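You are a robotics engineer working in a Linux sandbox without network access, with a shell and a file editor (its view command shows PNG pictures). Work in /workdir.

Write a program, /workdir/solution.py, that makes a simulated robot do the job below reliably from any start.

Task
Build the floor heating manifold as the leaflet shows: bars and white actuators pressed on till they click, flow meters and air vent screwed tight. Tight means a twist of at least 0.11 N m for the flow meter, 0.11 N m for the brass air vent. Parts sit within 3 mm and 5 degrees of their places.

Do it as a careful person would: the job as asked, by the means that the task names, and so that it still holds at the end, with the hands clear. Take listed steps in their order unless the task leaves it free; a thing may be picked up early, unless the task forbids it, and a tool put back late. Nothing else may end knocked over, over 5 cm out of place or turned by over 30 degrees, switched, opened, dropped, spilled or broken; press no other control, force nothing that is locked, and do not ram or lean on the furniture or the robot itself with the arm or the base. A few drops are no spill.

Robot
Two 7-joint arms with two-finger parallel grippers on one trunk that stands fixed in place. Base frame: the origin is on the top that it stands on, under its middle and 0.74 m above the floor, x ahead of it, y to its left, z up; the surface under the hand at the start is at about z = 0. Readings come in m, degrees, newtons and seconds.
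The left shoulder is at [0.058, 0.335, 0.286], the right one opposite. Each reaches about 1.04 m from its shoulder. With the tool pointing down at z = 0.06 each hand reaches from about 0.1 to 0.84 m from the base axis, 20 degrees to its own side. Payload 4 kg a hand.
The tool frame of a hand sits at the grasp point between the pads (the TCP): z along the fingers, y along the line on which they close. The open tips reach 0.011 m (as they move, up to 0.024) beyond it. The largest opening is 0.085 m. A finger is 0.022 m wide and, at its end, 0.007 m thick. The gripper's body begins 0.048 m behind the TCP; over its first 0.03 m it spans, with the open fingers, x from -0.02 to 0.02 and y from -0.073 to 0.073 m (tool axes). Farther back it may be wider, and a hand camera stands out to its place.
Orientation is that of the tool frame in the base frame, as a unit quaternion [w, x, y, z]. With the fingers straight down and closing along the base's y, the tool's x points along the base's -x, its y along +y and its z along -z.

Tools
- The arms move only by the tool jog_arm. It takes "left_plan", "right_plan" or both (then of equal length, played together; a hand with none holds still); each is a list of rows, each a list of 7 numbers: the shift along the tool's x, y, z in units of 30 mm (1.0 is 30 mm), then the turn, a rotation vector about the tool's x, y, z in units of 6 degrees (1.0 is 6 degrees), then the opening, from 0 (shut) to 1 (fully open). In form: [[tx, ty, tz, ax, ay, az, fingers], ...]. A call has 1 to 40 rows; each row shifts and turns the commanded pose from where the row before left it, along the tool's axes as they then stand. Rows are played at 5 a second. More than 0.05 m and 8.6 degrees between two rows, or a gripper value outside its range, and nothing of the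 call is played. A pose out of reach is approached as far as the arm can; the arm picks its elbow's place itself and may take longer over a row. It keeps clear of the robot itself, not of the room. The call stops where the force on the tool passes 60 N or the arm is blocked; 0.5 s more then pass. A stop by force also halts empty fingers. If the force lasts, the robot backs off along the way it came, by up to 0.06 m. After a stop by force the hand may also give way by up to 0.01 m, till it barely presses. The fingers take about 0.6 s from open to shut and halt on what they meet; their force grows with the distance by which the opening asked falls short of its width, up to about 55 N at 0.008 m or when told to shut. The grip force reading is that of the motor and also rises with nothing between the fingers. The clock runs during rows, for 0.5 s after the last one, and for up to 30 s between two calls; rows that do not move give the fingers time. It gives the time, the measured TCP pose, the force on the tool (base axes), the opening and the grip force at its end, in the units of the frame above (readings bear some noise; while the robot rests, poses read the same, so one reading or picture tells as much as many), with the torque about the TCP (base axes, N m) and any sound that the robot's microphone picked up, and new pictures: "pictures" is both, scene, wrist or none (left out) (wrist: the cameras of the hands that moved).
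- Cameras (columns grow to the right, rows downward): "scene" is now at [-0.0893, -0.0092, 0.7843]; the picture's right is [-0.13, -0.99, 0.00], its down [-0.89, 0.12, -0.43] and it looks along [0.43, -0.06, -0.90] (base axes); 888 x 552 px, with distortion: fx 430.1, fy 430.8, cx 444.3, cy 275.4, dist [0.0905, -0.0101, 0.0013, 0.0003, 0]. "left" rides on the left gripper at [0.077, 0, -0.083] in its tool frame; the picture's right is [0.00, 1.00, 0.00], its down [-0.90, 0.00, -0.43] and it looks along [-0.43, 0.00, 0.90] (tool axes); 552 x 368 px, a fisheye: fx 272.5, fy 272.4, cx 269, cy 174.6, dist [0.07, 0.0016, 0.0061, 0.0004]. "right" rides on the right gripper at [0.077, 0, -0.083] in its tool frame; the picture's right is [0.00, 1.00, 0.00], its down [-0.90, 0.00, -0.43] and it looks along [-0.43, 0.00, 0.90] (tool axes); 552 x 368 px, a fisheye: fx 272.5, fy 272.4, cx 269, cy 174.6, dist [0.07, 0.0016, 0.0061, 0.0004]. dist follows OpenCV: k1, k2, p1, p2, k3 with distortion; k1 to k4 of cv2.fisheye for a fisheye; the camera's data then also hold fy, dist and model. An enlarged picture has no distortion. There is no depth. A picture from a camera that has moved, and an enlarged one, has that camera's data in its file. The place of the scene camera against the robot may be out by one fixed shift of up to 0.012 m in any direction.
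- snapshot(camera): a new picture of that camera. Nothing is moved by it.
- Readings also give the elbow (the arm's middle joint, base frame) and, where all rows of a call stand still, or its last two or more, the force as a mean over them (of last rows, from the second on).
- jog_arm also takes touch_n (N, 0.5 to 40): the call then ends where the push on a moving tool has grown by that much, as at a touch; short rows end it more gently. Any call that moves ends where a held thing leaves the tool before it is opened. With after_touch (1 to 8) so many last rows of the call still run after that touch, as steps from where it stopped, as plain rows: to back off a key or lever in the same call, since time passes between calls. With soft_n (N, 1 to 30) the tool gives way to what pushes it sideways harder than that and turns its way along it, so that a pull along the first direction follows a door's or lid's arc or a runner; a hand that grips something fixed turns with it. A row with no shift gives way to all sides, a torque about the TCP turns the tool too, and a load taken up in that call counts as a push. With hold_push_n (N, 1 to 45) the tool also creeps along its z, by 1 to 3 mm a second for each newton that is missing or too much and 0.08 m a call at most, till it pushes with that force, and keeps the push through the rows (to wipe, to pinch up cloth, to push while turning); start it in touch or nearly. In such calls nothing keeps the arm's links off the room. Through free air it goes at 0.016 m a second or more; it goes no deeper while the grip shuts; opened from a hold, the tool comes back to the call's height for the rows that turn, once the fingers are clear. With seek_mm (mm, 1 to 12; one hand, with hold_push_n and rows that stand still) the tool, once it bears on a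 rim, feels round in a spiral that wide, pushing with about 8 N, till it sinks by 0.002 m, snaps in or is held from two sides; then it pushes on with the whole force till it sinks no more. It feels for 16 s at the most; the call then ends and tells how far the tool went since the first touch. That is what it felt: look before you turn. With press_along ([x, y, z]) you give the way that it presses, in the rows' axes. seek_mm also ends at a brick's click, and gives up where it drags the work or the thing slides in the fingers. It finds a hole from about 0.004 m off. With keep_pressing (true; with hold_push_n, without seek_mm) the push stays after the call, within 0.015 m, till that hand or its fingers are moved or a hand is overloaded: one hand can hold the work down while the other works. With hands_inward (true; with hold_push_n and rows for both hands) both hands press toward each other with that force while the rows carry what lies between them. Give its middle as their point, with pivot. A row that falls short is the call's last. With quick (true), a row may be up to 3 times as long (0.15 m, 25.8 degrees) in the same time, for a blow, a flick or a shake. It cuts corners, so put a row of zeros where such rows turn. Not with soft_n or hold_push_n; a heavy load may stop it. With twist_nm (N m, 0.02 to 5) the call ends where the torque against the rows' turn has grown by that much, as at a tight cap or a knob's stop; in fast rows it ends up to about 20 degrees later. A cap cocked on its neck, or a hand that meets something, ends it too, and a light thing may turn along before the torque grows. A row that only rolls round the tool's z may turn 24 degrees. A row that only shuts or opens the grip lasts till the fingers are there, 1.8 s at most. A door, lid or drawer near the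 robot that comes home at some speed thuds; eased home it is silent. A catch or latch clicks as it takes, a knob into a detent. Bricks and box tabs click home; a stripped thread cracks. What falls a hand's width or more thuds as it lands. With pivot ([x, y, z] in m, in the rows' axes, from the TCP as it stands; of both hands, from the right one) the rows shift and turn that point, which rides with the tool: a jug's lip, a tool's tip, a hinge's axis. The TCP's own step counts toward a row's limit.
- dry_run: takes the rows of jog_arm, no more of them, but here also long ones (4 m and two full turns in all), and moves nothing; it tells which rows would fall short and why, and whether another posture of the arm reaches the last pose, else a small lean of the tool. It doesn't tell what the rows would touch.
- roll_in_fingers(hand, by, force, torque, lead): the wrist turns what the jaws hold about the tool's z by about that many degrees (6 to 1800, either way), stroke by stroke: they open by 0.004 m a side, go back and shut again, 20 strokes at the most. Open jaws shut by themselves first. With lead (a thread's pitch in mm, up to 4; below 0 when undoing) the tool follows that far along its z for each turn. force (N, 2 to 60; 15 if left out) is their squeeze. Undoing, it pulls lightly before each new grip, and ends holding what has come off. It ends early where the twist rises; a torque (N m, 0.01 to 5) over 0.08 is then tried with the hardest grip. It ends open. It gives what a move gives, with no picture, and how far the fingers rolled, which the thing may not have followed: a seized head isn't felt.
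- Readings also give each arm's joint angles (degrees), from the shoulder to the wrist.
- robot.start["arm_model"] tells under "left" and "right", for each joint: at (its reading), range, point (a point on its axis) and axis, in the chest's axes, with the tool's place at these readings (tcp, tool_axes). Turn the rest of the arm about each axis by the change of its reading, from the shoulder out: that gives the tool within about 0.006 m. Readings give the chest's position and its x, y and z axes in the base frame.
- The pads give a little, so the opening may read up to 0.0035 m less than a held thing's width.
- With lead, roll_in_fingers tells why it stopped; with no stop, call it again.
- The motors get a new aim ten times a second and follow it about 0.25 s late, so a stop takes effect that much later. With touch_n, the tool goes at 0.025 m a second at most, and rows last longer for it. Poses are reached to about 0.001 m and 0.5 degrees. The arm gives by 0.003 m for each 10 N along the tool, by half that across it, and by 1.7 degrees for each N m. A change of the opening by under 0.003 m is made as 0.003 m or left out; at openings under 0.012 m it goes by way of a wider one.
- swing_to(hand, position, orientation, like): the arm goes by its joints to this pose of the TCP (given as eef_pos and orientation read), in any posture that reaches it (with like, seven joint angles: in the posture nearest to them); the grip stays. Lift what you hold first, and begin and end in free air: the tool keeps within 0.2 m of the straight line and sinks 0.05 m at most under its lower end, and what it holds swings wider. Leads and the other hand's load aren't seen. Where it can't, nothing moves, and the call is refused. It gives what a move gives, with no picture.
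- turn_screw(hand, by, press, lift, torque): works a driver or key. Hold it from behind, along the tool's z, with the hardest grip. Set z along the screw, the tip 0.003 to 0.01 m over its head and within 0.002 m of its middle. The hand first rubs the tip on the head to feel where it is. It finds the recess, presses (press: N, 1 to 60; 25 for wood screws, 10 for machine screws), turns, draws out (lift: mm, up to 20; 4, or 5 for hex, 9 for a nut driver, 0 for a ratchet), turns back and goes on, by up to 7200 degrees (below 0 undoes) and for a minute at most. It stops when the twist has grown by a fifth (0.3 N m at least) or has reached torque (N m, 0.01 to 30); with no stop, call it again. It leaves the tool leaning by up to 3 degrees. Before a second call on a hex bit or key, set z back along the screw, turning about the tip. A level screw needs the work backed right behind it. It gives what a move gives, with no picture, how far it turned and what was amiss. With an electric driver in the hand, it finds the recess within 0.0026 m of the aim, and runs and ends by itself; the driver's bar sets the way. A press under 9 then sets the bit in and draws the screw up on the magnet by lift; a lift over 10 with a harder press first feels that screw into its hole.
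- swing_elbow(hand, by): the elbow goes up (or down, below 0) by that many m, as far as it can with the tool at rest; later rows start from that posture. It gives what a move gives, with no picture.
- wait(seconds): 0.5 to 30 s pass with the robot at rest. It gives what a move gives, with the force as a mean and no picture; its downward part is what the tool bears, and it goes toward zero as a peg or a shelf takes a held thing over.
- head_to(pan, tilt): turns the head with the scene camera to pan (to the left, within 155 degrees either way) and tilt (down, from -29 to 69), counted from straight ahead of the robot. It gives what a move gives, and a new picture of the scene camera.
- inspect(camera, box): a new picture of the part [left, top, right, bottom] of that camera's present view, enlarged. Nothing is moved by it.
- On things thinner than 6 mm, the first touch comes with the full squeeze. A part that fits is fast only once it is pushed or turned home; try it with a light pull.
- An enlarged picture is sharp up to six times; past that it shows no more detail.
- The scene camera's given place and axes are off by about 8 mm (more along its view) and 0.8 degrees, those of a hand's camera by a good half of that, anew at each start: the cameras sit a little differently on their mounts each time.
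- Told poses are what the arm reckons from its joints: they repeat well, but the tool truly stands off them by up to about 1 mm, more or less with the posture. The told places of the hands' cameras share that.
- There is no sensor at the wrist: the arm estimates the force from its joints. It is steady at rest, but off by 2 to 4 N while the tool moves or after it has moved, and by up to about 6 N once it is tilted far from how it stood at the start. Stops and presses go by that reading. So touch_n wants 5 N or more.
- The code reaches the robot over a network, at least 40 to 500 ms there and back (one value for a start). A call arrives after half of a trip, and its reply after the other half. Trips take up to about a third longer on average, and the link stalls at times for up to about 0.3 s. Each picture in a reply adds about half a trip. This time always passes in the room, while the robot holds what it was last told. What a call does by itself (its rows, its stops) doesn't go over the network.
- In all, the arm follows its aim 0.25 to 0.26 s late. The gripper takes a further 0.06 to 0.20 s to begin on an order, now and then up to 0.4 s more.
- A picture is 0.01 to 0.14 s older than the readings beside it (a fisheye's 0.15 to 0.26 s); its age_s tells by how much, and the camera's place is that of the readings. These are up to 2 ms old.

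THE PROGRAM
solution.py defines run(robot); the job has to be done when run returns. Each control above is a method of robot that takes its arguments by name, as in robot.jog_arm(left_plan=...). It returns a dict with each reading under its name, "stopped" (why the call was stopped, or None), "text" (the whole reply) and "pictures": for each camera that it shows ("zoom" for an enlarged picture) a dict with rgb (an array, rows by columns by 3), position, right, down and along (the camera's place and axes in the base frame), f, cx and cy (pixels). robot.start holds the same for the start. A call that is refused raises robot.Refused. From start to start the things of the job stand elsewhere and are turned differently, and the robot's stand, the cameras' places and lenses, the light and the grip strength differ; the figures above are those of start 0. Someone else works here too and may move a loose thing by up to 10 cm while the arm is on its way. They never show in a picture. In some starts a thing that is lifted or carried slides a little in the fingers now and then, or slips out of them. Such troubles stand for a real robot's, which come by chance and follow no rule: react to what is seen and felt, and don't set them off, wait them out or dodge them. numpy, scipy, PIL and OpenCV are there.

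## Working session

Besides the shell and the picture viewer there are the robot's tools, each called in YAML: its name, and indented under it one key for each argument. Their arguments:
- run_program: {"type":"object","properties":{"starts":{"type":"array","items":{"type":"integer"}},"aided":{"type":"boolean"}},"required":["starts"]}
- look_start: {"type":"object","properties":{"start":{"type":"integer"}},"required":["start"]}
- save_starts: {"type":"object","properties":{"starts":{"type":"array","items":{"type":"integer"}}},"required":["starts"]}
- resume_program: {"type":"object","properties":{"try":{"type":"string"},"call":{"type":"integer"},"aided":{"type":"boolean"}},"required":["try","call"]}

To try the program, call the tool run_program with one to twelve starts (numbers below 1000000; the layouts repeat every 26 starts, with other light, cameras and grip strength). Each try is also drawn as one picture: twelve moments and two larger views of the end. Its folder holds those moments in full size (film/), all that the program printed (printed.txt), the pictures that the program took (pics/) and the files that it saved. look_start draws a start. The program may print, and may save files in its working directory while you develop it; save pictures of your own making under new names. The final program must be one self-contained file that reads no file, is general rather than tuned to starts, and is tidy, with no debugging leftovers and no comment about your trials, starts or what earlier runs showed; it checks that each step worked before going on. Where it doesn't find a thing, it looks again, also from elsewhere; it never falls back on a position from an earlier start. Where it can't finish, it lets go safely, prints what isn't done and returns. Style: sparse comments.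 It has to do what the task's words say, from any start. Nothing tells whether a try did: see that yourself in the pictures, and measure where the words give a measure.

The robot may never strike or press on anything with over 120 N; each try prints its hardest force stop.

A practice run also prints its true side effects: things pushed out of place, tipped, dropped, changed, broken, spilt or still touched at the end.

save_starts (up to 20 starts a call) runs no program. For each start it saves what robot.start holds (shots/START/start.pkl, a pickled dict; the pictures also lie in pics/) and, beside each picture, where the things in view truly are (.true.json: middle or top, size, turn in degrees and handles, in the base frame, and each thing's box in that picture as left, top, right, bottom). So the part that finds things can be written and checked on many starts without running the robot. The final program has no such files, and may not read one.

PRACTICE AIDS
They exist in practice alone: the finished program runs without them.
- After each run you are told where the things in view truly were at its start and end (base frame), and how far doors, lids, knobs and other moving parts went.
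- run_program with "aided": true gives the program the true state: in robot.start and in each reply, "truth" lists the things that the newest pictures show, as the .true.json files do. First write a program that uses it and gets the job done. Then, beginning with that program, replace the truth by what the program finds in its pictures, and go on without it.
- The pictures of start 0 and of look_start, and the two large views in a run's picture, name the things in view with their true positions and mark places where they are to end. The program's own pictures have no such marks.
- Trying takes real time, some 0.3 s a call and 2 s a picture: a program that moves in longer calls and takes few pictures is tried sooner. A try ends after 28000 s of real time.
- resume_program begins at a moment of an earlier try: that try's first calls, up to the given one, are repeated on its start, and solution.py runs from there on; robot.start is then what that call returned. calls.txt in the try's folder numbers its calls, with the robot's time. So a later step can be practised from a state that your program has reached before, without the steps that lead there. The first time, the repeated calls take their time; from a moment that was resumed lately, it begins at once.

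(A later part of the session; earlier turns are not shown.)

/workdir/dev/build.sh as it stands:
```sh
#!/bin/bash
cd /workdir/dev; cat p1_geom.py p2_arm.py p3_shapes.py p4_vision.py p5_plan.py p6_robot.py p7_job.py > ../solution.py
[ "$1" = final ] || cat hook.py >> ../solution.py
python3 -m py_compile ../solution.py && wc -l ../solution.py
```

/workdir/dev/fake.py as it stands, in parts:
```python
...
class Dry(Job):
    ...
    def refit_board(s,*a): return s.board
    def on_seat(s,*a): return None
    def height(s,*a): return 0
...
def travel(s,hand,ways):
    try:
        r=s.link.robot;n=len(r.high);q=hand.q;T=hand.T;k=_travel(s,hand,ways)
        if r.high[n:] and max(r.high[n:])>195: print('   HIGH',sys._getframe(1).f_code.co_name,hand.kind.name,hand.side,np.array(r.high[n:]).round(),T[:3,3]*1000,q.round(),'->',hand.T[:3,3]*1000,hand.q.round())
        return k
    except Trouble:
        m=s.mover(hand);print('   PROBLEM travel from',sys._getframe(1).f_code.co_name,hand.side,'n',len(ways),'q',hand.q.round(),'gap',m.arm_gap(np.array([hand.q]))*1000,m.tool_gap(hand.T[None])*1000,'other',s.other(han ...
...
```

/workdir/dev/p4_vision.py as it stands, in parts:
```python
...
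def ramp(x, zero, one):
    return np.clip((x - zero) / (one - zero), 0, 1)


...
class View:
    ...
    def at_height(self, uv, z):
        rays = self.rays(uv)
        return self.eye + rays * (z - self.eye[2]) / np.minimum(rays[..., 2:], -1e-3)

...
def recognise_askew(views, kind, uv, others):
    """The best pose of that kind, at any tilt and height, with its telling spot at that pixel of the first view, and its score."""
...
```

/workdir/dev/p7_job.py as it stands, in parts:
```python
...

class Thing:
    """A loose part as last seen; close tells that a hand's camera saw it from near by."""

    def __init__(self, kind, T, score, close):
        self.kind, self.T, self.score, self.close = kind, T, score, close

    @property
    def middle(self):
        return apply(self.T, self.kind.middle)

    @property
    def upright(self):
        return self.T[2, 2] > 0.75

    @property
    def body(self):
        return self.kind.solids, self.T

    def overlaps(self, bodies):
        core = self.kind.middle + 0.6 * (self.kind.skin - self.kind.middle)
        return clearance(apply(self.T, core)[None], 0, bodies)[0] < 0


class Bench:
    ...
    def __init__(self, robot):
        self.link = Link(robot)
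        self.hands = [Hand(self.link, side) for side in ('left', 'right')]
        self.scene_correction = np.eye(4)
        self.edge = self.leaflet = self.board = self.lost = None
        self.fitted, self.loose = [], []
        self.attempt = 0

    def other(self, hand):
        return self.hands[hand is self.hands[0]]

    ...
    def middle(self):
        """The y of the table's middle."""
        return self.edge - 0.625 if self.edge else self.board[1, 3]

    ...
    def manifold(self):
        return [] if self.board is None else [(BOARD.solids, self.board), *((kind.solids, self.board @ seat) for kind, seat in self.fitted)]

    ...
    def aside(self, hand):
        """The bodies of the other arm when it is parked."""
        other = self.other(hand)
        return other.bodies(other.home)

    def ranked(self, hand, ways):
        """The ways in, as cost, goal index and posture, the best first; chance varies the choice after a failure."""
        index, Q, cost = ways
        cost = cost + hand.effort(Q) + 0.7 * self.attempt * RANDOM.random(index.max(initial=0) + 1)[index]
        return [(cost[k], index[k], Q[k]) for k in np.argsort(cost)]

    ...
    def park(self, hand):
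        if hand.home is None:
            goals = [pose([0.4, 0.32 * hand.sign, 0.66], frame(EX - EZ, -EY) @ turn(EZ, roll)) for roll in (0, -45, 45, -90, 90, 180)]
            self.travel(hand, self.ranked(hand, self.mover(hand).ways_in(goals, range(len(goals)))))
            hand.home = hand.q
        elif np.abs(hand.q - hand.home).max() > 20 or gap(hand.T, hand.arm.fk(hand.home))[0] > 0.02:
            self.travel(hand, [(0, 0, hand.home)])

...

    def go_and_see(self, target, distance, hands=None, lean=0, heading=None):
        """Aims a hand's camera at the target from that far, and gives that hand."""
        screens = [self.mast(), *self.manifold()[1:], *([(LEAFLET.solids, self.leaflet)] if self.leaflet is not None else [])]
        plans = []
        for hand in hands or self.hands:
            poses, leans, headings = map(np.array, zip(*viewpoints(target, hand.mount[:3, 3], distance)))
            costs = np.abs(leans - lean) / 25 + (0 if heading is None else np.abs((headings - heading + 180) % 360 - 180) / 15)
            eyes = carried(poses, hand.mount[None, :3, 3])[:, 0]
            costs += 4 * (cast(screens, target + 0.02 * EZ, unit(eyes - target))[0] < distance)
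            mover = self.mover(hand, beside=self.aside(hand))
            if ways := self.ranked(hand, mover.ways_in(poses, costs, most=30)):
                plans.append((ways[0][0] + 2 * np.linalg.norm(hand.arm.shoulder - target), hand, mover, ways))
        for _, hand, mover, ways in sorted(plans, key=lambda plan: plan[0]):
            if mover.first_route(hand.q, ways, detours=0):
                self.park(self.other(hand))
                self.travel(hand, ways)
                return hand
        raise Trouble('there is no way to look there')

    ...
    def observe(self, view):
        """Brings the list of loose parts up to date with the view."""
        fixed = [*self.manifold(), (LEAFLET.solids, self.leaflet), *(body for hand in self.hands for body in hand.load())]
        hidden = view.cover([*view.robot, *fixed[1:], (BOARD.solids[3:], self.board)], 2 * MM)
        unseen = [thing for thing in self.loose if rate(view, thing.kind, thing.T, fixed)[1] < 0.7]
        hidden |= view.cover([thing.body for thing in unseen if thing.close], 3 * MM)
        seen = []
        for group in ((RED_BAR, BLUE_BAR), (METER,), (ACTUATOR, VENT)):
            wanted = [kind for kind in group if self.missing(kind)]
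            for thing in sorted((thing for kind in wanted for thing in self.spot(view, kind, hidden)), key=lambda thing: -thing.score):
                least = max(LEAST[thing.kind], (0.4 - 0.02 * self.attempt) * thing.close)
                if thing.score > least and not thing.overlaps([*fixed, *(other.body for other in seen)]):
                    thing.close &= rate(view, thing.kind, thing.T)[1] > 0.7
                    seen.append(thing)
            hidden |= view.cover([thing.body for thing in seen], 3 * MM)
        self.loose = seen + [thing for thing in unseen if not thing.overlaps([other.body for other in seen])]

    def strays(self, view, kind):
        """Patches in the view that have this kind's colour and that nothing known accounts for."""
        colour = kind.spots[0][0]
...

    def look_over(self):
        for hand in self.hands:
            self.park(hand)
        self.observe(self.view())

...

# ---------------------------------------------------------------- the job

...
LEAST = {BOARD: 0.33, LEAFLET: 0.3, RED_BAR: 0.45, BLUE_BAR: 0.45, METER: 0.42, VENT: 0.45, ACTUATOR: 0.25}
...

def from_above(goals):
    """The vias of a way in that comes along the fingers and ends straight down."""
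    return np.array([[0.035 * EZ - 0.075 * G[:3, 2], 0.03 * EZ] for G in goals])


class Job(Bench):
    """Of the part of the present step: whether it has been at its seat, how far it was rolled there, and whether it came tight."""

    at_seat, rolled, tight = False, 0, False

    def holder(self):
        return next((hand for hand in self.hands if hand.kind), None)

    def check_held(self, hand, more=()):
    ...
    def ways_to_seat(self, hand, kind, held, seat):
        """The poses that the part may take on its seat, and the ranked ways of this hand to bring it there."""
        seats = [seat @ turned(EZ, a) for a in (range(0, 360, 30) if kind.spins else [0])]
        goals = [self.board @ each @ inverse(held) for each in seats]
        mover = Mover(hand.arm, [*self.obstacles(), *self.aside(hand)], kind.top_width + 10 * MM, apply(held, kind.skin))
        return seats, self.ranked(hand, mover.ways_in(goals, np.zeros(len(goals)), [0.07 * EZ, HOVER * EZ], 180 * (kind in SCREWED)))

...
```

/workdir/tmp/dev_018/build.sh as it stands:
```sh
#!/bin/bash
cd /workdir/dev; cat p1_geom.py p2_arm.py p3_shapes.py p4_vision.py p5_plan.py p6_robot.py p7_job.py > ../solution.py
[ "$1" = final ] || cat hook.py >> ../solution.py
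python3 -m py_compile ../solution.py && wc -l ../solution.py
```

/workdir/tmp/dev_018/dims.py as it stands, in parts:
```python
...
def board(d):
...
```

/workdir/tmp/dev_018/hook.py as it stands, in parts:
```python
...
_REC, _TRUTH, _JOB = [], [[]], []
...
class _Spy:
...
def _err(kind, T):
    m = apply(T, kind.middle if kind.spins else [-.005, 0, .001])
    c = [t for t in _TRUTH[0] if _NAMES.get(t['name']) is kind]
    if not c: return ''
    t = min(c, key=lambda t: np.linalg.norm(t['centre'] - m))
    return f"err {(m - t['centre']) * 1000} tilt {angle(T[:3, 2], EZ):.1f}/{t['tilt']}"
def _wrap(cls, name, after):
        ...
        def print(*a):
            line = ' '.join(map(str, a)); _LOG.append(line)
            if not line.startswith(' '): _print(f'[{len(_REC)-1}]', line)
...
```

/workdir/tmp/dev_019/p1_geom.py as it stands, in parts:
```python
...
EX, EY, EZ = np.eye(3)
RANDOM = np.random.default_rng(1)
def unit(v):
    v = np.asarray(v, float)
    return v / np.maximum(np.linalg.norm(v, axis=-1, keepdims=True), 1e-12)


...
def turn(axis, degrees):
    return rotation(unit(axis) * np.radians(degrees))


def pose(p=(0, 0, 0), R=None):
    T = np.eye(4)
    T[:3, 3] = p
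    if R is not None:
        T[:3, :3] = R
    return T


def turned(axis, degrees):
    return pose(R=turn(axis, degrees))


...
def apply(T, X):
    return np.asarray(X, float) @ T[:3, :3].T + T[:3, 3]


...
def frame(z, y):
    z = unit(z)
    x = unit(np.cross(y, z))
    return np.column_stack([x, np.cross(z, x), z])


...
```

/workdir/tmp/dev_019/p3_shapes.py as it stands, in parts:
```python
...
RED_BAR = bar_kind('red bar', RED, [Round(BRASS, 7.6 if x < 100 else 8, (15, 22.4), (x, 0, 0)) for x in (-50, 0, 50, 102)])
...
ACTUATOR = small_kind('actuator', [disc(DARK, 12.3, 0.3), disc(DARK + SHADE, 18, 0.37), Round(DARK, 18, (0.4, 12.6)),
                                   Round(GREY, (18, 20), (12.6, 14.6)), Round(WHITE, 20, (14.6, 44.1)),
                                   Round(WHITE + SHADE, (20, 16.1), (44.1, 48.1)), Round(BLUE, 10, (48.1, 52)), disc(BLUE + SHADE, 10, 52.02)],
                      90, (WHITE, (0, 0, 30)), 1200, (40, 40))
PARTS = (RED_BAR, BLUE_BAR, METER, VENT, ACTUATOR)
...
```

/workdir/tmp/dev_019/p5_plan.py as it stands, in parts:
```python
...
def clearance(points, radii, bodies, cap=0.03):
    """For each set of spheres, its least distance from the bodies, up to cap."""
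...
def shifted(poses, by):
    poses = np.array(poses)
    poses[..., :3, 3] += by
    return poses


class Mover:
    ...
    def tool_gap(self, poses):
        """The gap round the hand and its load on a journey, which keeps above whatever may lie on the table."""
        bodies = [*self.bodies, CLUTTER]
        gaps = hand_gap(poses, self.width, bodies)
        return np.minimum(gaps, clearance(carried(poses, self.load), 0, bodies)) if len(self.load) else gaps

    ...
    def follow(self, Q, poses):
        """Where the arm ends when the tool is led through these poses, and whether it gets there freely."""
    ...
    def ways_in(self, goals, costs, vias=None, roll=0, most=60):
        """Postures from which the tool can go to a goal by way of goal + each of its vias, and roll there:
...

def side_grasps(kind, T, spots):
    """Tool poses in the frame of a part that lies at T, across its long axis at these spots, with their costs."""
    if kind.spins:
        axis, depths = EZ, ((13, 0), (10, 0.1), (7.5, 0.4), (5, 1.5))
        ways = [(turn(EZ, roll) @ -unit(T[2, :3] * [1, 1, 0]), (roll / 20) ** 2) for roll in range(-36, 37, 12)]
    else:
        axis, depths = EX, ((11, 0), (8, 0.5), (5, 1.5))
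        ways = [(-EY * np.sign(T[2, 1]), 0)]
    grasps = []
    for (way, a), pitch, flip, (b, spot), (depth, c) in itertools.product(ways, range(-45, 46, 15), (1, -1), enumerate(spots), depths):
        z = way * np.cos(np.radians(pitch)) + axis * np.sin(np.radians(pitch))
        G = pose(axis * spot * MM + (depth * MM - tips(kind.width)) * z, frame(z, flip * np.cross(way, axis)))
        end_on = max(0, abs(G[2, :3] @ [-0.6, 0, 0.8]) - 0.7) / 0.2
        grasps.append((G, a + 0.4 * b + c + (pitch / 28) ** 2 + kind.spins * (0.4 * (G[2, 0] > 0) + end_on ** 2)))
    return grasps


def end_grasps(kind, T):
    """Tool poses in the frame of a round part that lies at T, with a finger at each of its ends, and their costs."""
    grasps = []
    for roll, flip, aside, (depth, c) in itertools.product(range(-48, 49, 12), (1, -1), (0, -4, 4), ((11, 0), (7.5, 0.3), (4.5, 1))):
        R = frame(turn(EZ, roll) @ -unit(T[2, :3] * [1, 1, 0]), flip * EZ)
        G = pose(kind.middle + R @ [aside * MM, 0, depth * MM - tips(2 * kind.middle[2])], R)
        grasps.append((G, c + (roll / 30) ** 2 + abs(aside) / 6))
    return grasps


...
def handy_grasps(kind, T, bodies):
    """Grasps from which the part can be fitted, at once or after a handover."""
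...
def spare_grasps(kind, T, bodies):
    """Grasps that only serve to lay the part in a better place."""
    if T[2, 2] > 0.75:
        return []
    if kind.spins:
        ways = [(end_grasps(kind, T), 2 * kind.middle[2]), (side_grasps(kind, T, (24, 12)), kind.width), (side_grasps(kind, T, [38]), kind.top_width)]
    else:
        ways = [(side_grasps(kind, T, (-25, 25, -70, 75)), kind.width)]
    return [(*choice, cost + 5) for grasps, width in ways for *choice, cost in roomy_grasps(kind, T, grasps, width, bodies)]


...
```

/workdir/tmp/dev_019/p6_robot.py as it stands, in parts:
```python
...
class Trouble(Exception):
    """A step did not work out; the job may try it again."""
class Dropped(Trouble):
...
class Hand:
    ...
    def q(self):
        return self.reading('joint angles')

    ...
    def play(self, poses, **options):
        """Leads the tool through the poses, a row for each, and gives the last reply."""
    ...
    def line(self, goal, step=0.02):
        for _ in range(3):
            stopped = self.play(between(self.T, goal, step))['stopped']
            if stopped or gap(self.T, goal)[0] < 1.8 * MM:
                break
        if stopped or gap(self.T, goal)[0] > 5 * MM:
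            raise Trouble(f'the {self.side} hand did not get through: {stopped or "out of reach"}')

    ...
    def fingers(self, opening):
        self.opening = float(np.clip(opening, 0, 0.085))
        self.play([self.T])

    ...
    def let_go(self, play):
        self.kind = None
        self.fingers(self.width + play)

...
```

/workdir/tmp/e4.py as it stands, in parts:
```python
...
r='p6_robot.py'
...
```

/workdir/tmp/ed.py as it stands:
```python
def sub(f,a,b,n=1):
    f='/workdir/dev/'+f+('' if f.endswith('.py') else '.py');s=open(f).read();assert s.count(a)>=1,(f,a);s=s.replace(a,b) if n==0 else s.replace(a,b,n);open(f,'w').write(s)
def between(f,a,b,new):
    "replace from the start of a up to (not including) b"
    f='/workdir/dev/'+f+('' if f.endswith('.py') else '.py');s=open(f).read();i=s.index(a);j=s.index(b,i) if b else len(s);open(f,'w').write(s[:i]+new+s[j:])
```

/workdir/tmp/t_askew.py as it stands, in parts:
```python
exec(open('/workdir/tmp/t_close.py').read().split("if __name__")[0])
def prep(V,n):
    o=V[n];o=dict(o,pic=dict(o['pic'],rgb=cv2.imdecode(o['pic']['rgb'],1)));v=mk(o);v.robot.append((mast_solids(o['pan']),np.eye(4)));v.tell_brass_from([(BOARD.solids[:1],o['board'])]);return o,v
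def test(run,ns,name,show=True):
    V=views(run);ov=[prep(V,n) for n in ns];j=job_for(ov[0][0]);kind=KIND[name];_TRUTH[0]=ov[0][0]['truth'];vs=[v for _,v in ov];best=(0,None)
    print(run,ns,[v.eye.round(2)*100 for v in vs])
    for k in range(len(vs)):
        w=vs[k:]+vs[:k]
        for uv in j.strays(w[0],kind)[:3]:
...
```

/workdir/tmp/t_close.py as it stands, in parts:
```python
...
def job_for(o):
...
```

```bash
cd /workdir && python3 - <<'E'
import sys; sys.path.insert(0,'tmp')
from ed import *
# grasps for any attitude
between('p5_plan',"def side_grasps(","    grasps = []\n    for (way, a)",'''def round_ways(T, reach, cheap):
    """Directions across the axis of a round part at T, within reach (degrees) of the steepest if it lies flat, with costs."""
    down, flat = -unit(T[2, :3] * [1, 1, 0] + 1e-6 * EX), np.linalg.norm(T[2, :2])
    return [(turn(EZ, roll) @ down, (flat * roll / cheap) ** 2) for roll in range(-180, 180, 12) if flat * abs(roll) <= reach]


def side_grasps(kind, T, spots):
    """Tool poses in the frame of a part that lies at T, across its long axis at these spots, with their costs."""
    if kind.spins:
        axis, depths, ways = EZ, ((13, 0), (10, 0.1), (7.5, 0.4), (5, 1.5)), round_ways(T, 37, 20)
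    else:
        axis, depths, ways = EX, ((11, 0), (8, 0.5), (5, 1.5)), [(way, 0) for way in (EY, -EY, EZ, -EZ) if T[2, :3] @ way < -0.5]
''')
sub('p5_plan',"""    for roll, flip, aside, (depth, c) in itertools.product(range(-48, 49, 12), (1, -1), (0, -4, 4), ((11, 0), (7.5, 0.3), (4.5, 1))):
        R = frame(turn(EZ, roll) @ -unit(T[2, :3] * [1, 1, 0]), flip * EZ)""",
"""    for (way, a), flip, aside, (depth, c) in itertools.product(round_ways(T, 49, 30), (1, -1), (0, -4, 4), ((11, 0), (7.5, 0.3), (4.5, 1))):
        R = frame(way, flip * EZ)""")
sub('p5_plan',"grasps.append((G, c + (roll / 30) ** 2 + abs(aside) / 6))","grasps.append((G, a + c + abs(aside) / 6))")
sub('p5_plan','''    """Grasps that only serve to lay the part in a better place."""
    if T[2, 2] > 0.75:
        return []
''','''    """Grasps that only serve to lay the part in a better place."""
''')
between('p7_job',"def from_above(goals):","class Job",'''def from_above(goals):
    """The vias of a way in that comes along the fingers and ends as steeply as it can with the part between them."""
    ups = [unit(EZ - G[2, 1] * G[:3, 1]) for G in goals]
    return np.array([[0.035 * up - 0.075 * G[:3, 2], 0.03 * up] for G, up in zip(goals, ups)])


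''')
sub('p7_job',"""lean=0, heading=None):
        \"\"\"Aims a hand's camera at the target from that far, and gives that hand.\"\"\"""","""lean=0, heading=None, unlike=()):
        \"\"\"Aims a hand's camera at the target from that far, and from another side than these views; gives that hand.\"\"\"""")
sub('p7_job',"""            mover = self.mover(hand, beside=self.aside(hand))
            if ways := self.ranked(hand, mover.ways_in(poses, costs, most=30)):""","""            costs += sum(3 * ramp(unit(eyes - target) @ unit(view.eye - target), 0.6, 0.95) for view in unlike)
            mover = self.mover(hand, beside=self.aside(hand))
            if ways := self.ranked(hand, mover.ways_in(poses, costs, most=30)):""")
between('p7_job',"    def look_over(self):","# ---------------------------------------------------------------- the job",'''    def look_over(self, place=None, distance=0.4):
        """Observes the place with a hand's camera, or else the whole table with the scene camera; gives that view."""
        if place is not None:
            with contextlib.suppress(Trouble):
                return self.observe(self.view(self.go_and_see(place, distance)))
        for hand in self.hands:
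            self.park(hand)
        return self.observe(self.view())

    def examine(self, kind, point):
        """The part that lies askew near the point, as views from three sides have it, or None."""
        views, reach, found = [], 2 * kind.size + 0.02, [(0, None)]
        for lean in (0, 38, 38):
            views.append(self.view(self.go_and_see(point, 0.17 + 0.7 * reach, lean=lean, unlike=views), point, reach))
        for k, view in enumerate(views):
            for uv in self.strays(view, kind)[:2]:
                if max(score for score, _ in found) < 0.65:
                    found.append(recognise_askew(views[k:] + views[:k], kind, uv, self.manifold()))
        score, T = max(found, key=lambda item: item[0])
        if score < max(LEAST[kind] + 0.05, 0.42) or Thing(kind, T, score, True).overlaps(self.manifold()):
            return None
        self.loose = [thing for thing in self.loose if not thing.overlaps([(kind.solids, T)])] + [Thing(kind, T, score, True)]
        return self.loose[-1]

    def follow_up(self, view, kind):
        """A part of that kind behind one of the stray patches in the view, or None."""
        points = [view.at_height(uv, 0.03) for uv in self.strays(view, kind)]
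        for point in sorted(points, key=lambda point: np.linalg.norm(point - self.board[:3, 3]))[:2]:
            if all(np.linalg.norm(point - other) > 0.04 for other in self.examined):
                self.examined.append(point)
                with contextlib.suppress(Trouble):
                    if thing := self.examine(kind, point):
                        return thing
        return None

    def confirm(self, thing, heading):
        """The part as it is seen from near by, or None if it is not there."""
        self.loose.remove(thing)
        hand = self.go_and_see(thing.middle, 0.2 + thing.kind.size, heading=heading)
        for radius in (0.06, 0.14):
            view = self.observe(self.view(hand, thing.middle, thing.kind.size + radius))
            near = {np.linalg.norm(each.middle - thing.middle): each for each in self.loose if each.kind is thing.kind and each.close}
            if near and min(near) < radius + 0.04:
                return near[min(near)]
        return self.follow_up(view, thing.kind)

    def find(self, kind):
        """A loose part of that kind, freshly seen from near by. It looks from ever more places till there is one."""
        view, self.examined = None, []
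        if self.lost is not None:
            known, place, self.lost = [thing.middle for thing in self.loose], self.lost * [1, 1, 0], None
            view = self.look_over(place, 0.33)
            new = [thing for thing in self.loose if thing.kind is kind and all(np.linalg.norm(thing.middle - point) > 0.02 for point in known)]
            for thing in new:
                thing.score += 1
            if not new and (thing := self.follow_up(view, kind)):
                return thing
        places = [np.array([x, self.middle + y, 0]) for x, y in LOOKOUTS]
        for place in [None, *places, None, None]:
            for heading in (None, *RANDOM.uniform(0, 360, 3)):
                if things := [thing for thing in self.loose if thing.kind is kind]:
                    thing = max(things, key=lambda thing: thing.score + 0.15 * thing.close + 0.2 * self.attempt * RANDOM.random())
                    if thing := self.confirm(thing, heading):
                        return thing
            if view and (thing := self.follow_up(view, kind)):
                return thing
            view = self.look_over(place)
        raise Trouble(f'no {kind.name} is to be found')


''')
sub('p7_job','''        """Brings the list of loose parts up to date with the view."""''','''        """Brings the list of loose parts up to date with the view, and gives the view back."""''')
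sub('p7_job',"""for other in seen])]

    def strays""","""for other in seen])]
        return view

    def strays""")
sub('p7_job',"self.fitted, self.loose = [], []","self.fitted, self.loose, self.examined = [], [], []")
sub('p7_job',"class Thing:","""LOOKOUTS = [(0.3, 0), (0.25, -0.5), (0.25, 0.5), (0.1, -0.25), (0.1, 0.25), (0.5, -0.45), (0.5, 0.4), (0, -0.5), (0, 0.5)]


class Thing:""")
E
grep -n "look_at\|self.near\|def near" dev/*.py | head; grep -n "place\b" dev/p7_job.py | head -30
```

```text
dev/p5_plan.py:171:        def nearest(tree, q):
3:# ---------------------------------------------------------------- the work place
32:    """What is known of the work place, and the ways to look at it and to move about in it."""
187:        """Works out how the hand's camera truly sits, and the board's place (known to doubt mm), from four sides."""
225:    def look_over(self, place=None, distance=0.4):
226:        """Observes the place with a hand's camera, or else the whole table with the scene camera; gives that view."""
227:        if place is not None:
229:                return self.observe(self.view(self.go_and_see(place, distance)))
275:            known, place, self.lost = [thing.middle for thing in self.loose], self.lost * [1, 1, 0], None
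276:            view = self.look_over(place, 0.33)
283:        for place in [None, *places, None, None]:
291:            view = self.look_over(place)
395:        free = self.mover(hand).tool_gap(np.array([pose(place, G[:3, :3]) for place in places])) > TRANSIT
471:            raise Trouble(f'there is no place to put the {kind.name} down')
644:                self.lost = slip.place
```

```bash
cd /workdir && cat > dev/stress.py <<'E'


# ---- dev: lets parts fall on the board on purpose, to exercise the recovery
_set_on, _FELL, _DICE = Job.set_on, set(), []
def _falling(self, hand, seat):
    if not _DICE: _DICE.append(np.random.default_rng(int(abs(self.board[1, 3]) * 1e7)))
    dice = _DICE[0]
    if len(self.fitted) not in _FELL:
        _FELL.add(len(self.fitted))
        if dice.random() < 0.6:
            seats, ways = self.ways_to_seat(hand, hand.kind, hand.held, seat)
            self.park(self.other(hand))
            self.at_seat, self.rolled, self.tight, self.link.clicked = True, 0, False, False
            self.travel(hand, ways)
            for _ in range(20):
                goal = shifted(hand.T, [*dice.uniform(-0.06, 0.06, 2), 0])
                m = self.mover(hand)
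                if m.tool_gap(np.array(between(hand.T, goal, 0.01))).min() > 0.008 and m.follow(hand.q[None], [goal[None]])[1][0]: break
            else: goal = hand.T
            hand.line(goal)
            kind, place = hand.kind, apply(hand.T @ hand.held, hand.kind.middle)
            hand.let_go(0.012); hand.play([hand.T] * 5); hand.fingers(0)
            print(f'DROPPED ON PURPOSE {kind.name} at', (place - self.board[:3, 3]) * 1000)
            raise Dropped(kind, place)
    return _set_on(self, hand, seat)
Job.set_on = _falling
E
cat >> dev/hook.py <<'E'
_wrap(Bench, 'examine', lambda s, r, kind, p: f'{kind.name} at {p*1000} ' + ('NONE' if r is None else f'score {r.score:.2f} {(r.middle - s.board[:3,3])*1000} {_err(kind, r.T)}'))
E
python3 - <<'E'
import sys; sys.path.insert(0,'/workdir/tmp')
from ed import *
sub('fake',"    def on_seat(s,*a)","    def look_over(s,*a): pass\n    def on_seat(s,*a)")
E
dev/build.sh; (OPENBLAS_NUM_THREADS=1 timeout 570 python3 dev/fake.py 10 > tmp/f5.txt 2>&1 & OPENBLAS_NUM_THREADS=1 timeout 570 python3 dev/fake.py 18 > tmp/f18.txt 2>&1; wait); grep -hv takes tmp/f5.txt tmp/f18.txt | tail -30 | cut -c1-200
cat > tmp/t_a4.py <<'E'
exec(open("/workdir/tmp/t_askew.py").read().rsplit("if __name__",1)[0])
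for run,ns,kind,k in (('019_start10',(83,128,105),RED_BAR,2),('019_start18',(683,723,1278),ACTUATOR,0)):
    V=views(run);ov=[prep(V,n) for n in ns];j=job_for(ov[0][0]);_TRUTH[0]=ov[0][0]['truth'];vs=[v for _,v in ov]
    s,T=recognise_askew(vs,kind,j.strays(vs[0],kind)[k],j.manifold());print(s,_err(kind,T),Thing(kind,T,s,True).overlaps(j.manifold()))
    for f in handy_grasps,spare_grasps:
        g=f(kind,T,j.manifold());print(f.__name__,len(g),[(round(c,1),round(o*1000),(G[:3,2]*10).round()) for G,w,o,c in sorted(g,key=lambda x:x[-1])[:4]])
for kind in PARTS:
    for T in (pose([.3,0,0])@kind.rests[-1],pose([.3,0,2*kind.middle[2] if kind.spins else .031])@turned(EX,180)):
        t=time.time();print(kind.name,T[2,2],len(handy_grasps(kind,T,[])),len(spare_grasps(kind,T,[])),'%.1f'%(time.time()-t))
E
OPENBLAS_NUM_THREADS=1 python3 tmp/t_a4.py
```

```text
1943 ../solution.py
layout 10 edge 0.45
    missing actuator
  calls 375 swing s 319 time 110 carry n 87 [ 93. 138. 176. 186.]
layout 18 edge 0.36
  calls 381 swing s 289 time 119 carry n 88 [ 93. 127. 172. 181.]
0.7464672262552401 err [0.3 1.7 0.2] tilt 51.7/53 True
handy_grasps 4 [(np.float64(2.2), 42, array([ 6., -3., -7.])), (np.float64(2.2), 42, array([ 6., -3., -7.])), (np.float64(2.5), 42, array([ 6., -5., -6.])), (np.float64(2.5), 42, array([ 6., -5., -6.]))]
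spare_grasps 43 [(np.float64(5.8), 42, array([ 6., -1., -8.])), (np.float64(5.8), 42, array([ 6., -1., -8.])), (np.float64(5.9), 42, array([ 6., -3., -7.])), (np.float64(5.9), 42, array([ 6., -3., -7.]))]
0.630277662834007 err [-0.7  0.1  0.4] tilt 146.6/146 False
handy_grasps 36 [(np.float64(0.4), 60, array([ 0., -8., -6.])), (np.float64(1.2), 60, array([ 0., -8., -6.])), (np.float64(1.6), 60, array([ 4., -6., -7.])), (np.float64(1.6), 60, array([-4., -6., -7.]))]
spare_grasps 63 [(np.float64(5.0), 60, array([ 0., -8., -6.])), (np.float64(5.1), 60, array([ 0., -8., -6.])), (np.float64(5.5), 60, array([ 0., -7., -7.])), (np.float64(5.6), 60, array([ 0., -7., -7.]))]
red bar 1.0 12 56 0.1
red bar -1.0 28 60 1.3
blue bar 1.0 12 56 0.1
blue bar -1.0 28 60 1.2
flow meter 1.0 12 120 1.9
flow meter -1.0 36 120 2.8
air vent 1.0 12 120 1.8
air vent -1.0 36 120 3.0
actuator 1.0 12 120 1.6
actuator -1.0 36 120 3.1
```

```bash
cd /workdir && python3 - <<'E'
import sys; sys.path.insert(0,'tmp')
from ed import *
sub('p7_job',"""    def overlaps(self, bodies):
        core = self.kind.middle + 0.6 * (self.kind.skin - self.kind.middle)
        return clearance(apply(self.T, core)[None], 0, bodies)[0] < 0""","""    def overlaps(self, bodies, share=0):
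        core = self.kind.middle + 0.6 * (self.kind.skin - self.kind.middle)
        return np.mean(clearance(apply(self.T, core)[:, None], 0, bodies) < 0) > share""")
sub('p7_job',"Thing(kind, T, score, True).overlaps(self.manifold()):","Thing(kind, T, score, True).overlaps(self.manifold(), 0.1):")
E
sed -i 's/overlaps(j.manifold()))/overlaps(j.manifold(),.1),Thing(kind,T,s,True).overlaps(j.manifold(),.02))/; /^for kind in PARTS/,$d' tmp/t_a4.py && OPENBLAS_NUM_THREADS=1 python3 tmp/t_a4.py | cut -c1-120; grep -n "def examine" -A45 dev/p7_job.py | head -70; tail -3 dev/hook.py | cut -c1-150
```

```text
0.7464672262552401 err [0.3 1.7 0.2] tilt 51.7/53 False False
handy_grasps 4 [(np.float64(2.2), 42, array([ 6., -3., -7.])), (np.float64(2.2), 42, array([ 6., -3., -7.])), (np.float6
spare_grasps 43 [(np.float64(5.8), 42, array([ 6., -1., -8.])), (np.float64(5.8), 42, array([ 6., -1., -8.])), (np.float
0.630277662834007 err [-0.7  0.1  0.4] tilt 146.6/146 False False
handy_grasps 36 [(np.float64(0.4), 60, array([ 0., -8., -6.])), (np.float64(1.2), 60, array([ 0., -8., -6.])), (np.float
spare_grasps 63 [(np.float64(5.0), 60, array([ 0., -8., -6.])), (np.float64(5.1), 60, array([ 0., -8., -6.])), (np.float
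234:    def examine(self, kind, point):
235-        """The part that lies askew near the point, as views from three sides have it, or None."""
236-        views, reach, found = [], 2 * kind.size + 0.02, [(0, None)]
237-        for lean in (0, 38, 38):
238-            views.append(self.view(self.go_and_see(point, 0.17 + 0.7 * reach, lean=lean, unlike=views), point, reach))
239-        for k, view in enumerate(views):
240-            for uv in self.strays(view, kind)[:2]:
241-                if max(score for score, _ in found) < 0.65:
242-                    found.append(recognise_askew(views[k:] + views[:k], kind, uv, self.manifold()))
243-        score, T = max(found, key=lambda item: item[0])
244-        if score < max(LEAST[kind] + 0.05, 0.42) or Thing(kind, T, score, True).overlaps(self.manifold(), 0.1):
245-            return None
246-        self.loose = [thing for thing in self.loose if not thing.overlaps([(kind.solids, T)])] + [Thing(kind, T, score, True)]
247-        return self.loose[-1]
248-
249-    def follow_up(self, view, kind):
250-        """A part of that kind behind one of the stray patches in the view, or None."""
251-        points = [view.at_height(uv, 0.03) for uv in self.strays(view, kind)]
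252-        for point in sorted(points, key=lambda point: np.linalg.norm(point - self.board[:3, 3]))[:2]:
253-            if all(np.linalg.norm(point - other) > 0.04 for other in self.examined):
254-                self.examined.append(point)
255-                with contextlib.suppress(Trouble):
256-                    if thing := self.examine(kind, point):
257-                        return thing
258-        return None
259-
260-    def confirm(self, thing, heading):
261-        """The part as it is seen from near by, or None if it is not there."""
262-        self.loose.remove(thing)
263-        hand = self.go_and_see(thing.middle, 0.2 + thing.kind.size, heading=heading)
264-        for radius in (0.06, 0.14):
265-            view = self.observe(self.view(hand, thing.middle, thing.kind.size + radius))
266-            near = {np.linalg.norm(each.middle - thing.middle): each for each in self.loose if each.kind is thing.kind and each.close}
267-            if near and min(near) < radius + 0.04:
268-                return near[min(near)]
269-        return self.follow_up(view, thing.kind)
270-
271-    def find(self, kind):
272-        """A loose part of that kind, freshly seen from near by. It looks from ever more places till there is one."""
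273-        view, self.examined = None, []
274-        if self.lost is not None:
275-            known, place, self.lost = [thing.middle for thing in self.loose], self.lost * [1, 1, 0], None
276-            view = self.look_over(place, 0.33)
277-            new = [thing for thing in self.loose if thing.kind is kind and all(np.linalg.norm(thing.middle - point) > 0.02 for point in known)]
278-            for thing in new:
279-                thing.score += 1
        if type(robot).__name__ != 'Replay':
            open('log.txt', 'w').write('\n'.join(_LOG)); pickle.dump((_REC, _OUT), open('rec.pkl', 'wb'))
_wrap(Bench, 'examine', lambda s, r, kind, p: f'{kind.name} at {p*1000} ' + ('NONE' if r is None else f'score {r.score:.2f} {(r.middle - s.board[:3,3]
```

```bash
cd /workdir && cat >> dev/stress.py <<'E'
_persist = Job.persist
Job.persist = lambda self, name, step, tries: _persist(self, name, step, min(tries, 3))
E
dev/build.sh && cat dev/stress.py >> solution.py && python3 -m py_compile solution.py && mkdir -p tmp/dev_020 && cp dev/p?_*.py tmp/dev_020/
```

```text
1943 ../solution.py
```

run_program:
  starts: [10,12,17,20,22,25]
  aided: true

```text
start 10: the program ran to its end; ended at 2255 s after 877 calls; force stops 0; side effects: none; picture: runs/020_start10/film.png
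truly, at the start (base frame, m): red manifold bar middle [0.369, 0.151, 0.018], turned 101.0 degrees; blue manifold bar middle [0.423, -0.566, 0.018], turned -52.0 degrees; flow meter middle [0.193, 0.071, 0.012], turned 37.0 degrees; flow meter middle [0.555, 0.139, 0.012], turned 74.0 degrees; valve actuator middle [0.22, -0.352, 0.02], turned -57.0 degrees; flow meter middle [0.144, 0.159, 0.012], turned -114.0 degrees; valve actuator middle [0.182, -0.627, 0.02], turned -83.0 degrees; brass air vent middle [0.28, 0.167, 0.015], turned -71.0 degrees; water pump pliers middle [0.66, -0.611, 0.008], turned -76.0 degrees
truly, at the end (base frame, m): red manifold bar middle [0.342, -0.171, 0.052], turned -90.0 degrees; blue manifold bar middle [0.248, -0.171, 0.052], turned -90.0 degrees; flow meter middle [0.342, -0.175, 0.095], turned -57.0 degrees; valve actuator middle [0.37, -0.543, 0.027], turned -33.0 degrees; flow meter middle [0.342, -0.225, 0.095], turned 77.0 degrees; valve actuator middle [0.089, 0.019, 0.02], turned -180.0 degrees; flow meter middle [0.342, -0.125, 0.095], turned -58.0 degrees; valve actuator middle [0.248, -0.125, 0.092], turned 90.0 degrees; brass air vent middle [0.342, -0.277, 0.094], turned 163.0 degrees
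[81] DROPPED ON PURPOSE red bar at [ 66.8  61.1 121.8]
[81] red bar: the red bar slipped out of the fingers
[192] DROPPED ON PURPOSE blue bar at [-20.7  25.1 122.2]
[192] blue bar: the blue bar slipped out of the fingers
[320] DROPPED ON PURPOSE flow meter at [  9.4 -50.8 164.8]
[320] flow meter: the flow meter slipped out of the fingers
[396] DROPPED ON PURPOSE flow meter at [  68.6 -102.9  166. ]
[396] flow meter: the flow meter slipped out of the fingers
[499] DROPPED ON PURPOSE air vent at [ 39.5 -58.2 165. ]
[499] air vent: the air vent slipped out of the fingers
[552] air vent: the air vent slipped out of the fingers
[668] DROPPED ON PURPOSE actuator at [-59.4  92.7 161.6]
[668] actuator: the actuator slipped out of the fingers
[700] actuator: the actuator slipped out of the fingers
[794] DROPPED ON PURPOSE actuator at [-19.4  44.2 161.4]
[794] actuator: the actuator slipped out of the fingers
[823] actuator: the actuator slipped out of the fingers
[841] actuator: the actuator is not where it was
[858] actuator: the actuator is not where it was
[872] actuator: the actuator is not where it was
[877] Not fitted: actuator, actuator
[877] calls 877 cpu 418 wall 2460

start 12: the program ran to its end; ended at 1519 s after 489 calls; force stops 0; side effects: none; picture: runs/020_start12/film.png
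truly, at the start (base frame, m): red manifold bar middle [0.38, 0.114, 0.018], turned 178.0 degrees; blue manifold bar middle [0.29, -0.476, 0.018], turned -91.0 degrees; flow meter middle [0.129, 0.028, 0.012], turned -120.0 degrees; valve actuator middle [0.173, -0.279, 0.02], turned 161.0 degrees; flow meter middle [0.187, 0.116, 0.012], turned 160.0 degrees; valve actuator middle [0.281, -0.672, 0.02], turned 68.0 degrees; flow meter middle [0.119, 0.198, 0.012], turned 104.0 degrees; valve actuator middle [0.195, -0.498, 0.02], turned 151.0 degrees; brass air vent middle [0.23, 0.002, 0.015], turned -34.0 degrees; manifold leaflet middle [0.565, -0.223, 0.133], turned -79.0 degrees
truly, at the end (base frame, m): red manifold bar middle [0.342, -0.171, 0.052], turned -90.0 degrees; blue manifold bar middle [0.248, -0.171, 0.052], turned -90.0 degrees; flow meter middle [0.342, -0.225, 0.095], turned -30.0 degrees; valve actuator middle [0.125, -0.316, 0.02], turned -168.0 degrees; flow meter middle [0.342, -0.125, 0.095], turned -28.0 degrees; valve actuator middle [0.281, -0.672, 0.02], turned 68.0 degrees; flow meter middle [0.342, -0.175, 0.095], turned -27.0 degrees; valve actuator middle [0.195, -0.498, 0.02], turned 151.0 degrees; brass air vent middle [0.342, -0.277, 0.094], turned 21.0 degrees
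[130] DROPPED ON PURPOSE blue bar at [-106.1  -25.8  122. ]
[130] blue bar: the blue bar slipped out of the fingers
[411] DROPPED ON PURPOSE air vent at [  28.4 -145.5  163.7]
[411] air vent: the air vent slipped out of the fingers
[478] actuator: there is no way to grip the actuator
[482] actuator: there is no way to grip the actuator
[486] actuator: there is no way to grip the actuator
[489] Not fitted: actuator, actuator, actuator
[489] calls 489 cpu 223 wall 1701

start 17: the program ran to its end; ended at 3628 s after 1358 calls; force stops 0; side effects: none; picture: runs/020_start17/film.png
truly, at the start (base frame, m): red manifold bar middle [0.313, 0.317, 0.018], turned 95.0 degrees; blue manifold bar middle [0.336, -0.491, 0.018], turned -88.0 degrees; flow meter middle [0.078, 0.102, 0.012], turned -84.0 degrees; valve actuator middle [0.434, -0.272, 0.02], turned 83.0 degrees; flow meter middle [0.126, -0.002, 0.012], turned 165.0 degrees; valve actuator middle [0.206, -0.252, 0.02], turned -19.0 degrees; flow meter middle [0.434, 0.224, 0.012], turned 80.0 degrees; valve actuator middle [0.071, -0.467, 0.02], turned -89.0 degrees; brass air vent middle [0.433, -0.008, 0.015], turned 166.0 degrees; manifold leaflet middle [0.583, 0.034, 0.133], turned -89.0 degrees
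truly, at the end (base frame, m): red manifold bar middle [0.342, -0.071, 0.052], turned -90.0 degrees; blue manifold bar middle [0.248, -0.071, 0.052], turned -90.0 degrees; flow meter middle [0.342, -0.025, 0.095], turned 77.0 degrees; valve actuator middle [0.248, -0.025, 0.092], turned 149.0 degrees; flow meter middle [0.342, -0.125, 0.095], turned 61.0 degrees; valve actuator middle [0.292, -0.133, 0.038], turned 164.0 degrees; flow meter middle [0.342, -0.075, 0.095], turned 2.0 degrees; valve actuator middle [0.248, -0.075, 0.092], turned -119.0 degrees; brass air vent middle [0.342, -0.177, 0.094], turned 102.0 degrees
[130] DROPPED ON PURPOSE blue bar at [-66.1 -28.4 121.5]
[130] blue bar: the blue bar slipped out of the fingers
[238] DROPPED ON PURPOSE flow meter at [ 55.5   0.2 164.8]
[238] flow meter: the flow meter slipped out of the fingers
[518] DROPPED ON PURPOSE actuator at [-21.8  20.9 162. ]
[518] actuator: the actuator slipped out of the fingers
[840] actuator: no actuator is to be found
[1061] actuator: no actuator is to be found
[1358] actuator: no actuator is to be found
[1358] Not fitted: actuator
[1358] calls 1358 cpu 620 wall 3459

start 20: the program ran to its end; ended at 425 s after 124 calls; force stops 0; side effects: none; picture: runs/020_start20/film.png
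truly, at the start (base frame, m): red manifold bar middle [0.224, 0.526, 0.018], turned -82.0 degrees; blue manifold bar middle [0.362, -0.415, 0.018], turned 156.0 degrees; flow meter middle [0.08, 0.198, 0.012], turned 48.0 degrees; valve actuator middle [0.233, -0.267, 0.02], turned -3.0 degrees; flow meter middle [0.285, 0.338, 0.012], turned 162.0 degrees; valve actuator middle [0.474, -0.263, 0.02], turned 73.0 degrees; flow meter middle [0.333, 0.273, 0.012], turned 172.0 degrees; valve actuator middle [0.092, 0.09, 0.02], turned 60.0 degrees; brass air vent middle [0.364, 0.019, 0.015], turned 41.0 degrees; manifold leaflet middle [0.513, 0.035, 0.133], turned -91.0 degrees
truly, at the end (base frame, m): red manifold bar middle [0.4, 0.019, 0.018], turned -86.0 degrees; blue manifold bar middle [0.362, -0.415, 0.018], turned 156.0 degrees; flow meter middle [0.08, 0.198, 0.012], turned 48.0 degrees; valve actuator middle [0.233, -0.267, 0.02], turned -3.0 degrees; flow meter middle [0.285, 0.338, 0.012], turned 162.0 degrees; valve actuator middle [0.474, -0.263, 0.02], turned 73.0 degrees; flow meter middle [0.333, 0.273, 0.012], turned 172.0 degrees; valve actuator middle [0.092, 0.09, 0.02], turned 60.0 degrees; brass air vent middle [0.355, 0.014, 0.015], turned 11.0 degrees
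[81] DROPPED ON PURPOSE red bar at [ 77.8 -38.7 122.5]
[81] red bar: the red bar slipped out of the fingers
[112] red bar: there is no way to grip the red bar
[117] red bar: there is no way to grip the red bar
[123] red bar: there is no way to grip the red bar
[124] Not fitted: red bar, blue bar, flow meter, flow meter, flow meter, air vent, actuator, actuator, actuator
[124] calls 124 cpu 157 wall 617

start 22: the program ran to its end; ended at 2056 s after 794 calls; force stops 0; side effects: none; picture: runs/020_start22/film.png
truly, at the start (base frame, m): red manifold bar middle [0.442, 0.101, 0.018], turned 154.0 degrees; blue manifold bar middle [0.295, -0.66, 0.018], turned 27.0 degrees; flow meter middle [0.43, -0.31, 0.012], turned -95.0 degrees; valve actuator middle [0.276, -0.451, 0.02], turned -101.0 degrees; flow meter middle [0.219, 0.098, 0.012], turned -127.0 degrees; valve actuator middle [0.407, -0.499, 0.02], turned 32.0 degrees; flow meter middle [0.223, -0.047, 0.012], turned -120.0 degrees; valve actuator middle [0.133, -0.494, 0.02], turned -129.0 degrees; brass air vent middle [0.353, -0.046, 0.015], turned 35.0 degrees; manifold leaflet middle [0.575, -0.224, 0.133], turned -86.0 degrees
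truly, at the end (base frame, m): red manifold bar middle [0.342, -0.221, 0.052], turned -90.0 degrees; blue manifold bar middle [0.248, -0.221, 0.052], turned -90.0 degrees; flow meter middle [0.342, -0.275, 0.095], turned 32.0 degrees; valve actuator middle [0.248, -0.225, 0.092], turned 61.0 degrees; flow meter middle [0.342, -0.225, 0.095], turned -2.0 degrees; valve actuator middle [0.248, -0.275, 0.092], turned 119.0 degrees; flow meter middle [0.342, -0.175, 0.095], turned -129.0 degrees; valve actuator middle [0.248, -0.175, 0.092], turned -155.0 degrees; brass air vent middle [0.342, -0.327, 0.094], turned -114.0 degrees
[147] DROPPED ON PURPOSE blue bar at [-84.5  29.5 122.6]
[147] blue bar: the blue bar slipped out of the fingers
[238] DROPPED ON PURPOSE flow meter at [ 66.6  53.4 165.7]
[238] flow meter: the flow meter slipped out of the fingers
[334] DROPPED ON PURPOSE flow meter at [ -6.4  -2.5 165.8]
[334] flow meter: the flow meter slipped out of the fingers
[466] DROPPED ON PURPOSE air vent at [  19.3 -141.6  163.5]
[466] air vent: the air vent slipped out of the fingers
[473] air vent: the air vent is not where it was
[518] actuator: the actuator is not where it was
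[571] DROPPED ON PURPOSE actuator at [-29.3  77.3 162.3]
[571] actuator: the actuator slipped out of the fingers
[669] DROPPED ON PURPOSE actuator at [ -4.8   7.  162. ]
[669] actuator: the actuator slipped out of the fingers
[794] The manifold is built.
[794] calls 794 cpu 470 wall 2383

start 25: the program ran to its end; ended at 1168 s after 400 calls; force stops 0; side effects: none; picture: runs/020_start25/film.png
truly, at the start (base frame, m): red manifold bar middle [0.509, 0.191, 0.018], turned 54.0 degrees; blue manifold bar middle [0.452, -0.639, 0.018], turned 68.0 degrees; flow meter middle [0.344, 0.062, 0.012], turned -133.0 degrees; valve actuator middle [0.416, -0.292, 0.02], turned -120.0 degrees; flow meter middle [0.247, 0.14, 0.012], turned 84.0 degrees; valve actuator middle [0.255, -0.609, 0.02], turned 114.0 degrees; flow meter middle [0.169, 0.203, 0.012], turned -34.0 degrees; valve actuator middle [0.311, -0.413, 0.02], turned 54.0 degrees; brass air vent middle [0.424, -0.112, 0.015], turned -117.0 degrees; manifold leaflet middle [0.571, -0.164, 0.133], turned -89.0 degrees
truly, at the end (base frame, m): red manifold bar middle [0.342, -0.171, 0.052], turned -90.0 degrees; blue manifold bar middle [0.248, -0.171, 0.052], turned -90.0 degrees; flow meter middle [0.342, -0.125, 0.095], turned 155.0 degrees; valve actuator middle [0.416, -0.292, 0.02], turned -120.0 degrees; flow meter middle [0.342, -0.175, 0.095], turned -52.0 degrees; valve actuator middle [0.255, -0.609, 0.02], turned 114.0 degrees; flow meter middle [0.342, -0.225, 0.095], turned 2.0 degrees; valve actuator middle [0.311, -0.413, 0.02], turned 54.0 degrees; brass air vent middle [0.405, -0.2, 0.015], turned 176.0 degrees
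[80] DROPPED ON PURPOSE red bar at [ 16.8 -49.2 122. ]
[80] red bar: the red bar slipped out of the fingers
[280] DROPPED ON PURPOSE flow meter at [ -4.9 -12.  165.5]
[280] flow meter: the flow meter slipped out of the fingers
[382] air vent: the air vent is not where it was
[390] air vent: there is no way to grip the air vent
[398] air vent: there is no way to grip the air vent
[400] Not fitted: air vent, actuator, actuator, actuator
[400] calls 400 cpu 299 wall 1496
```

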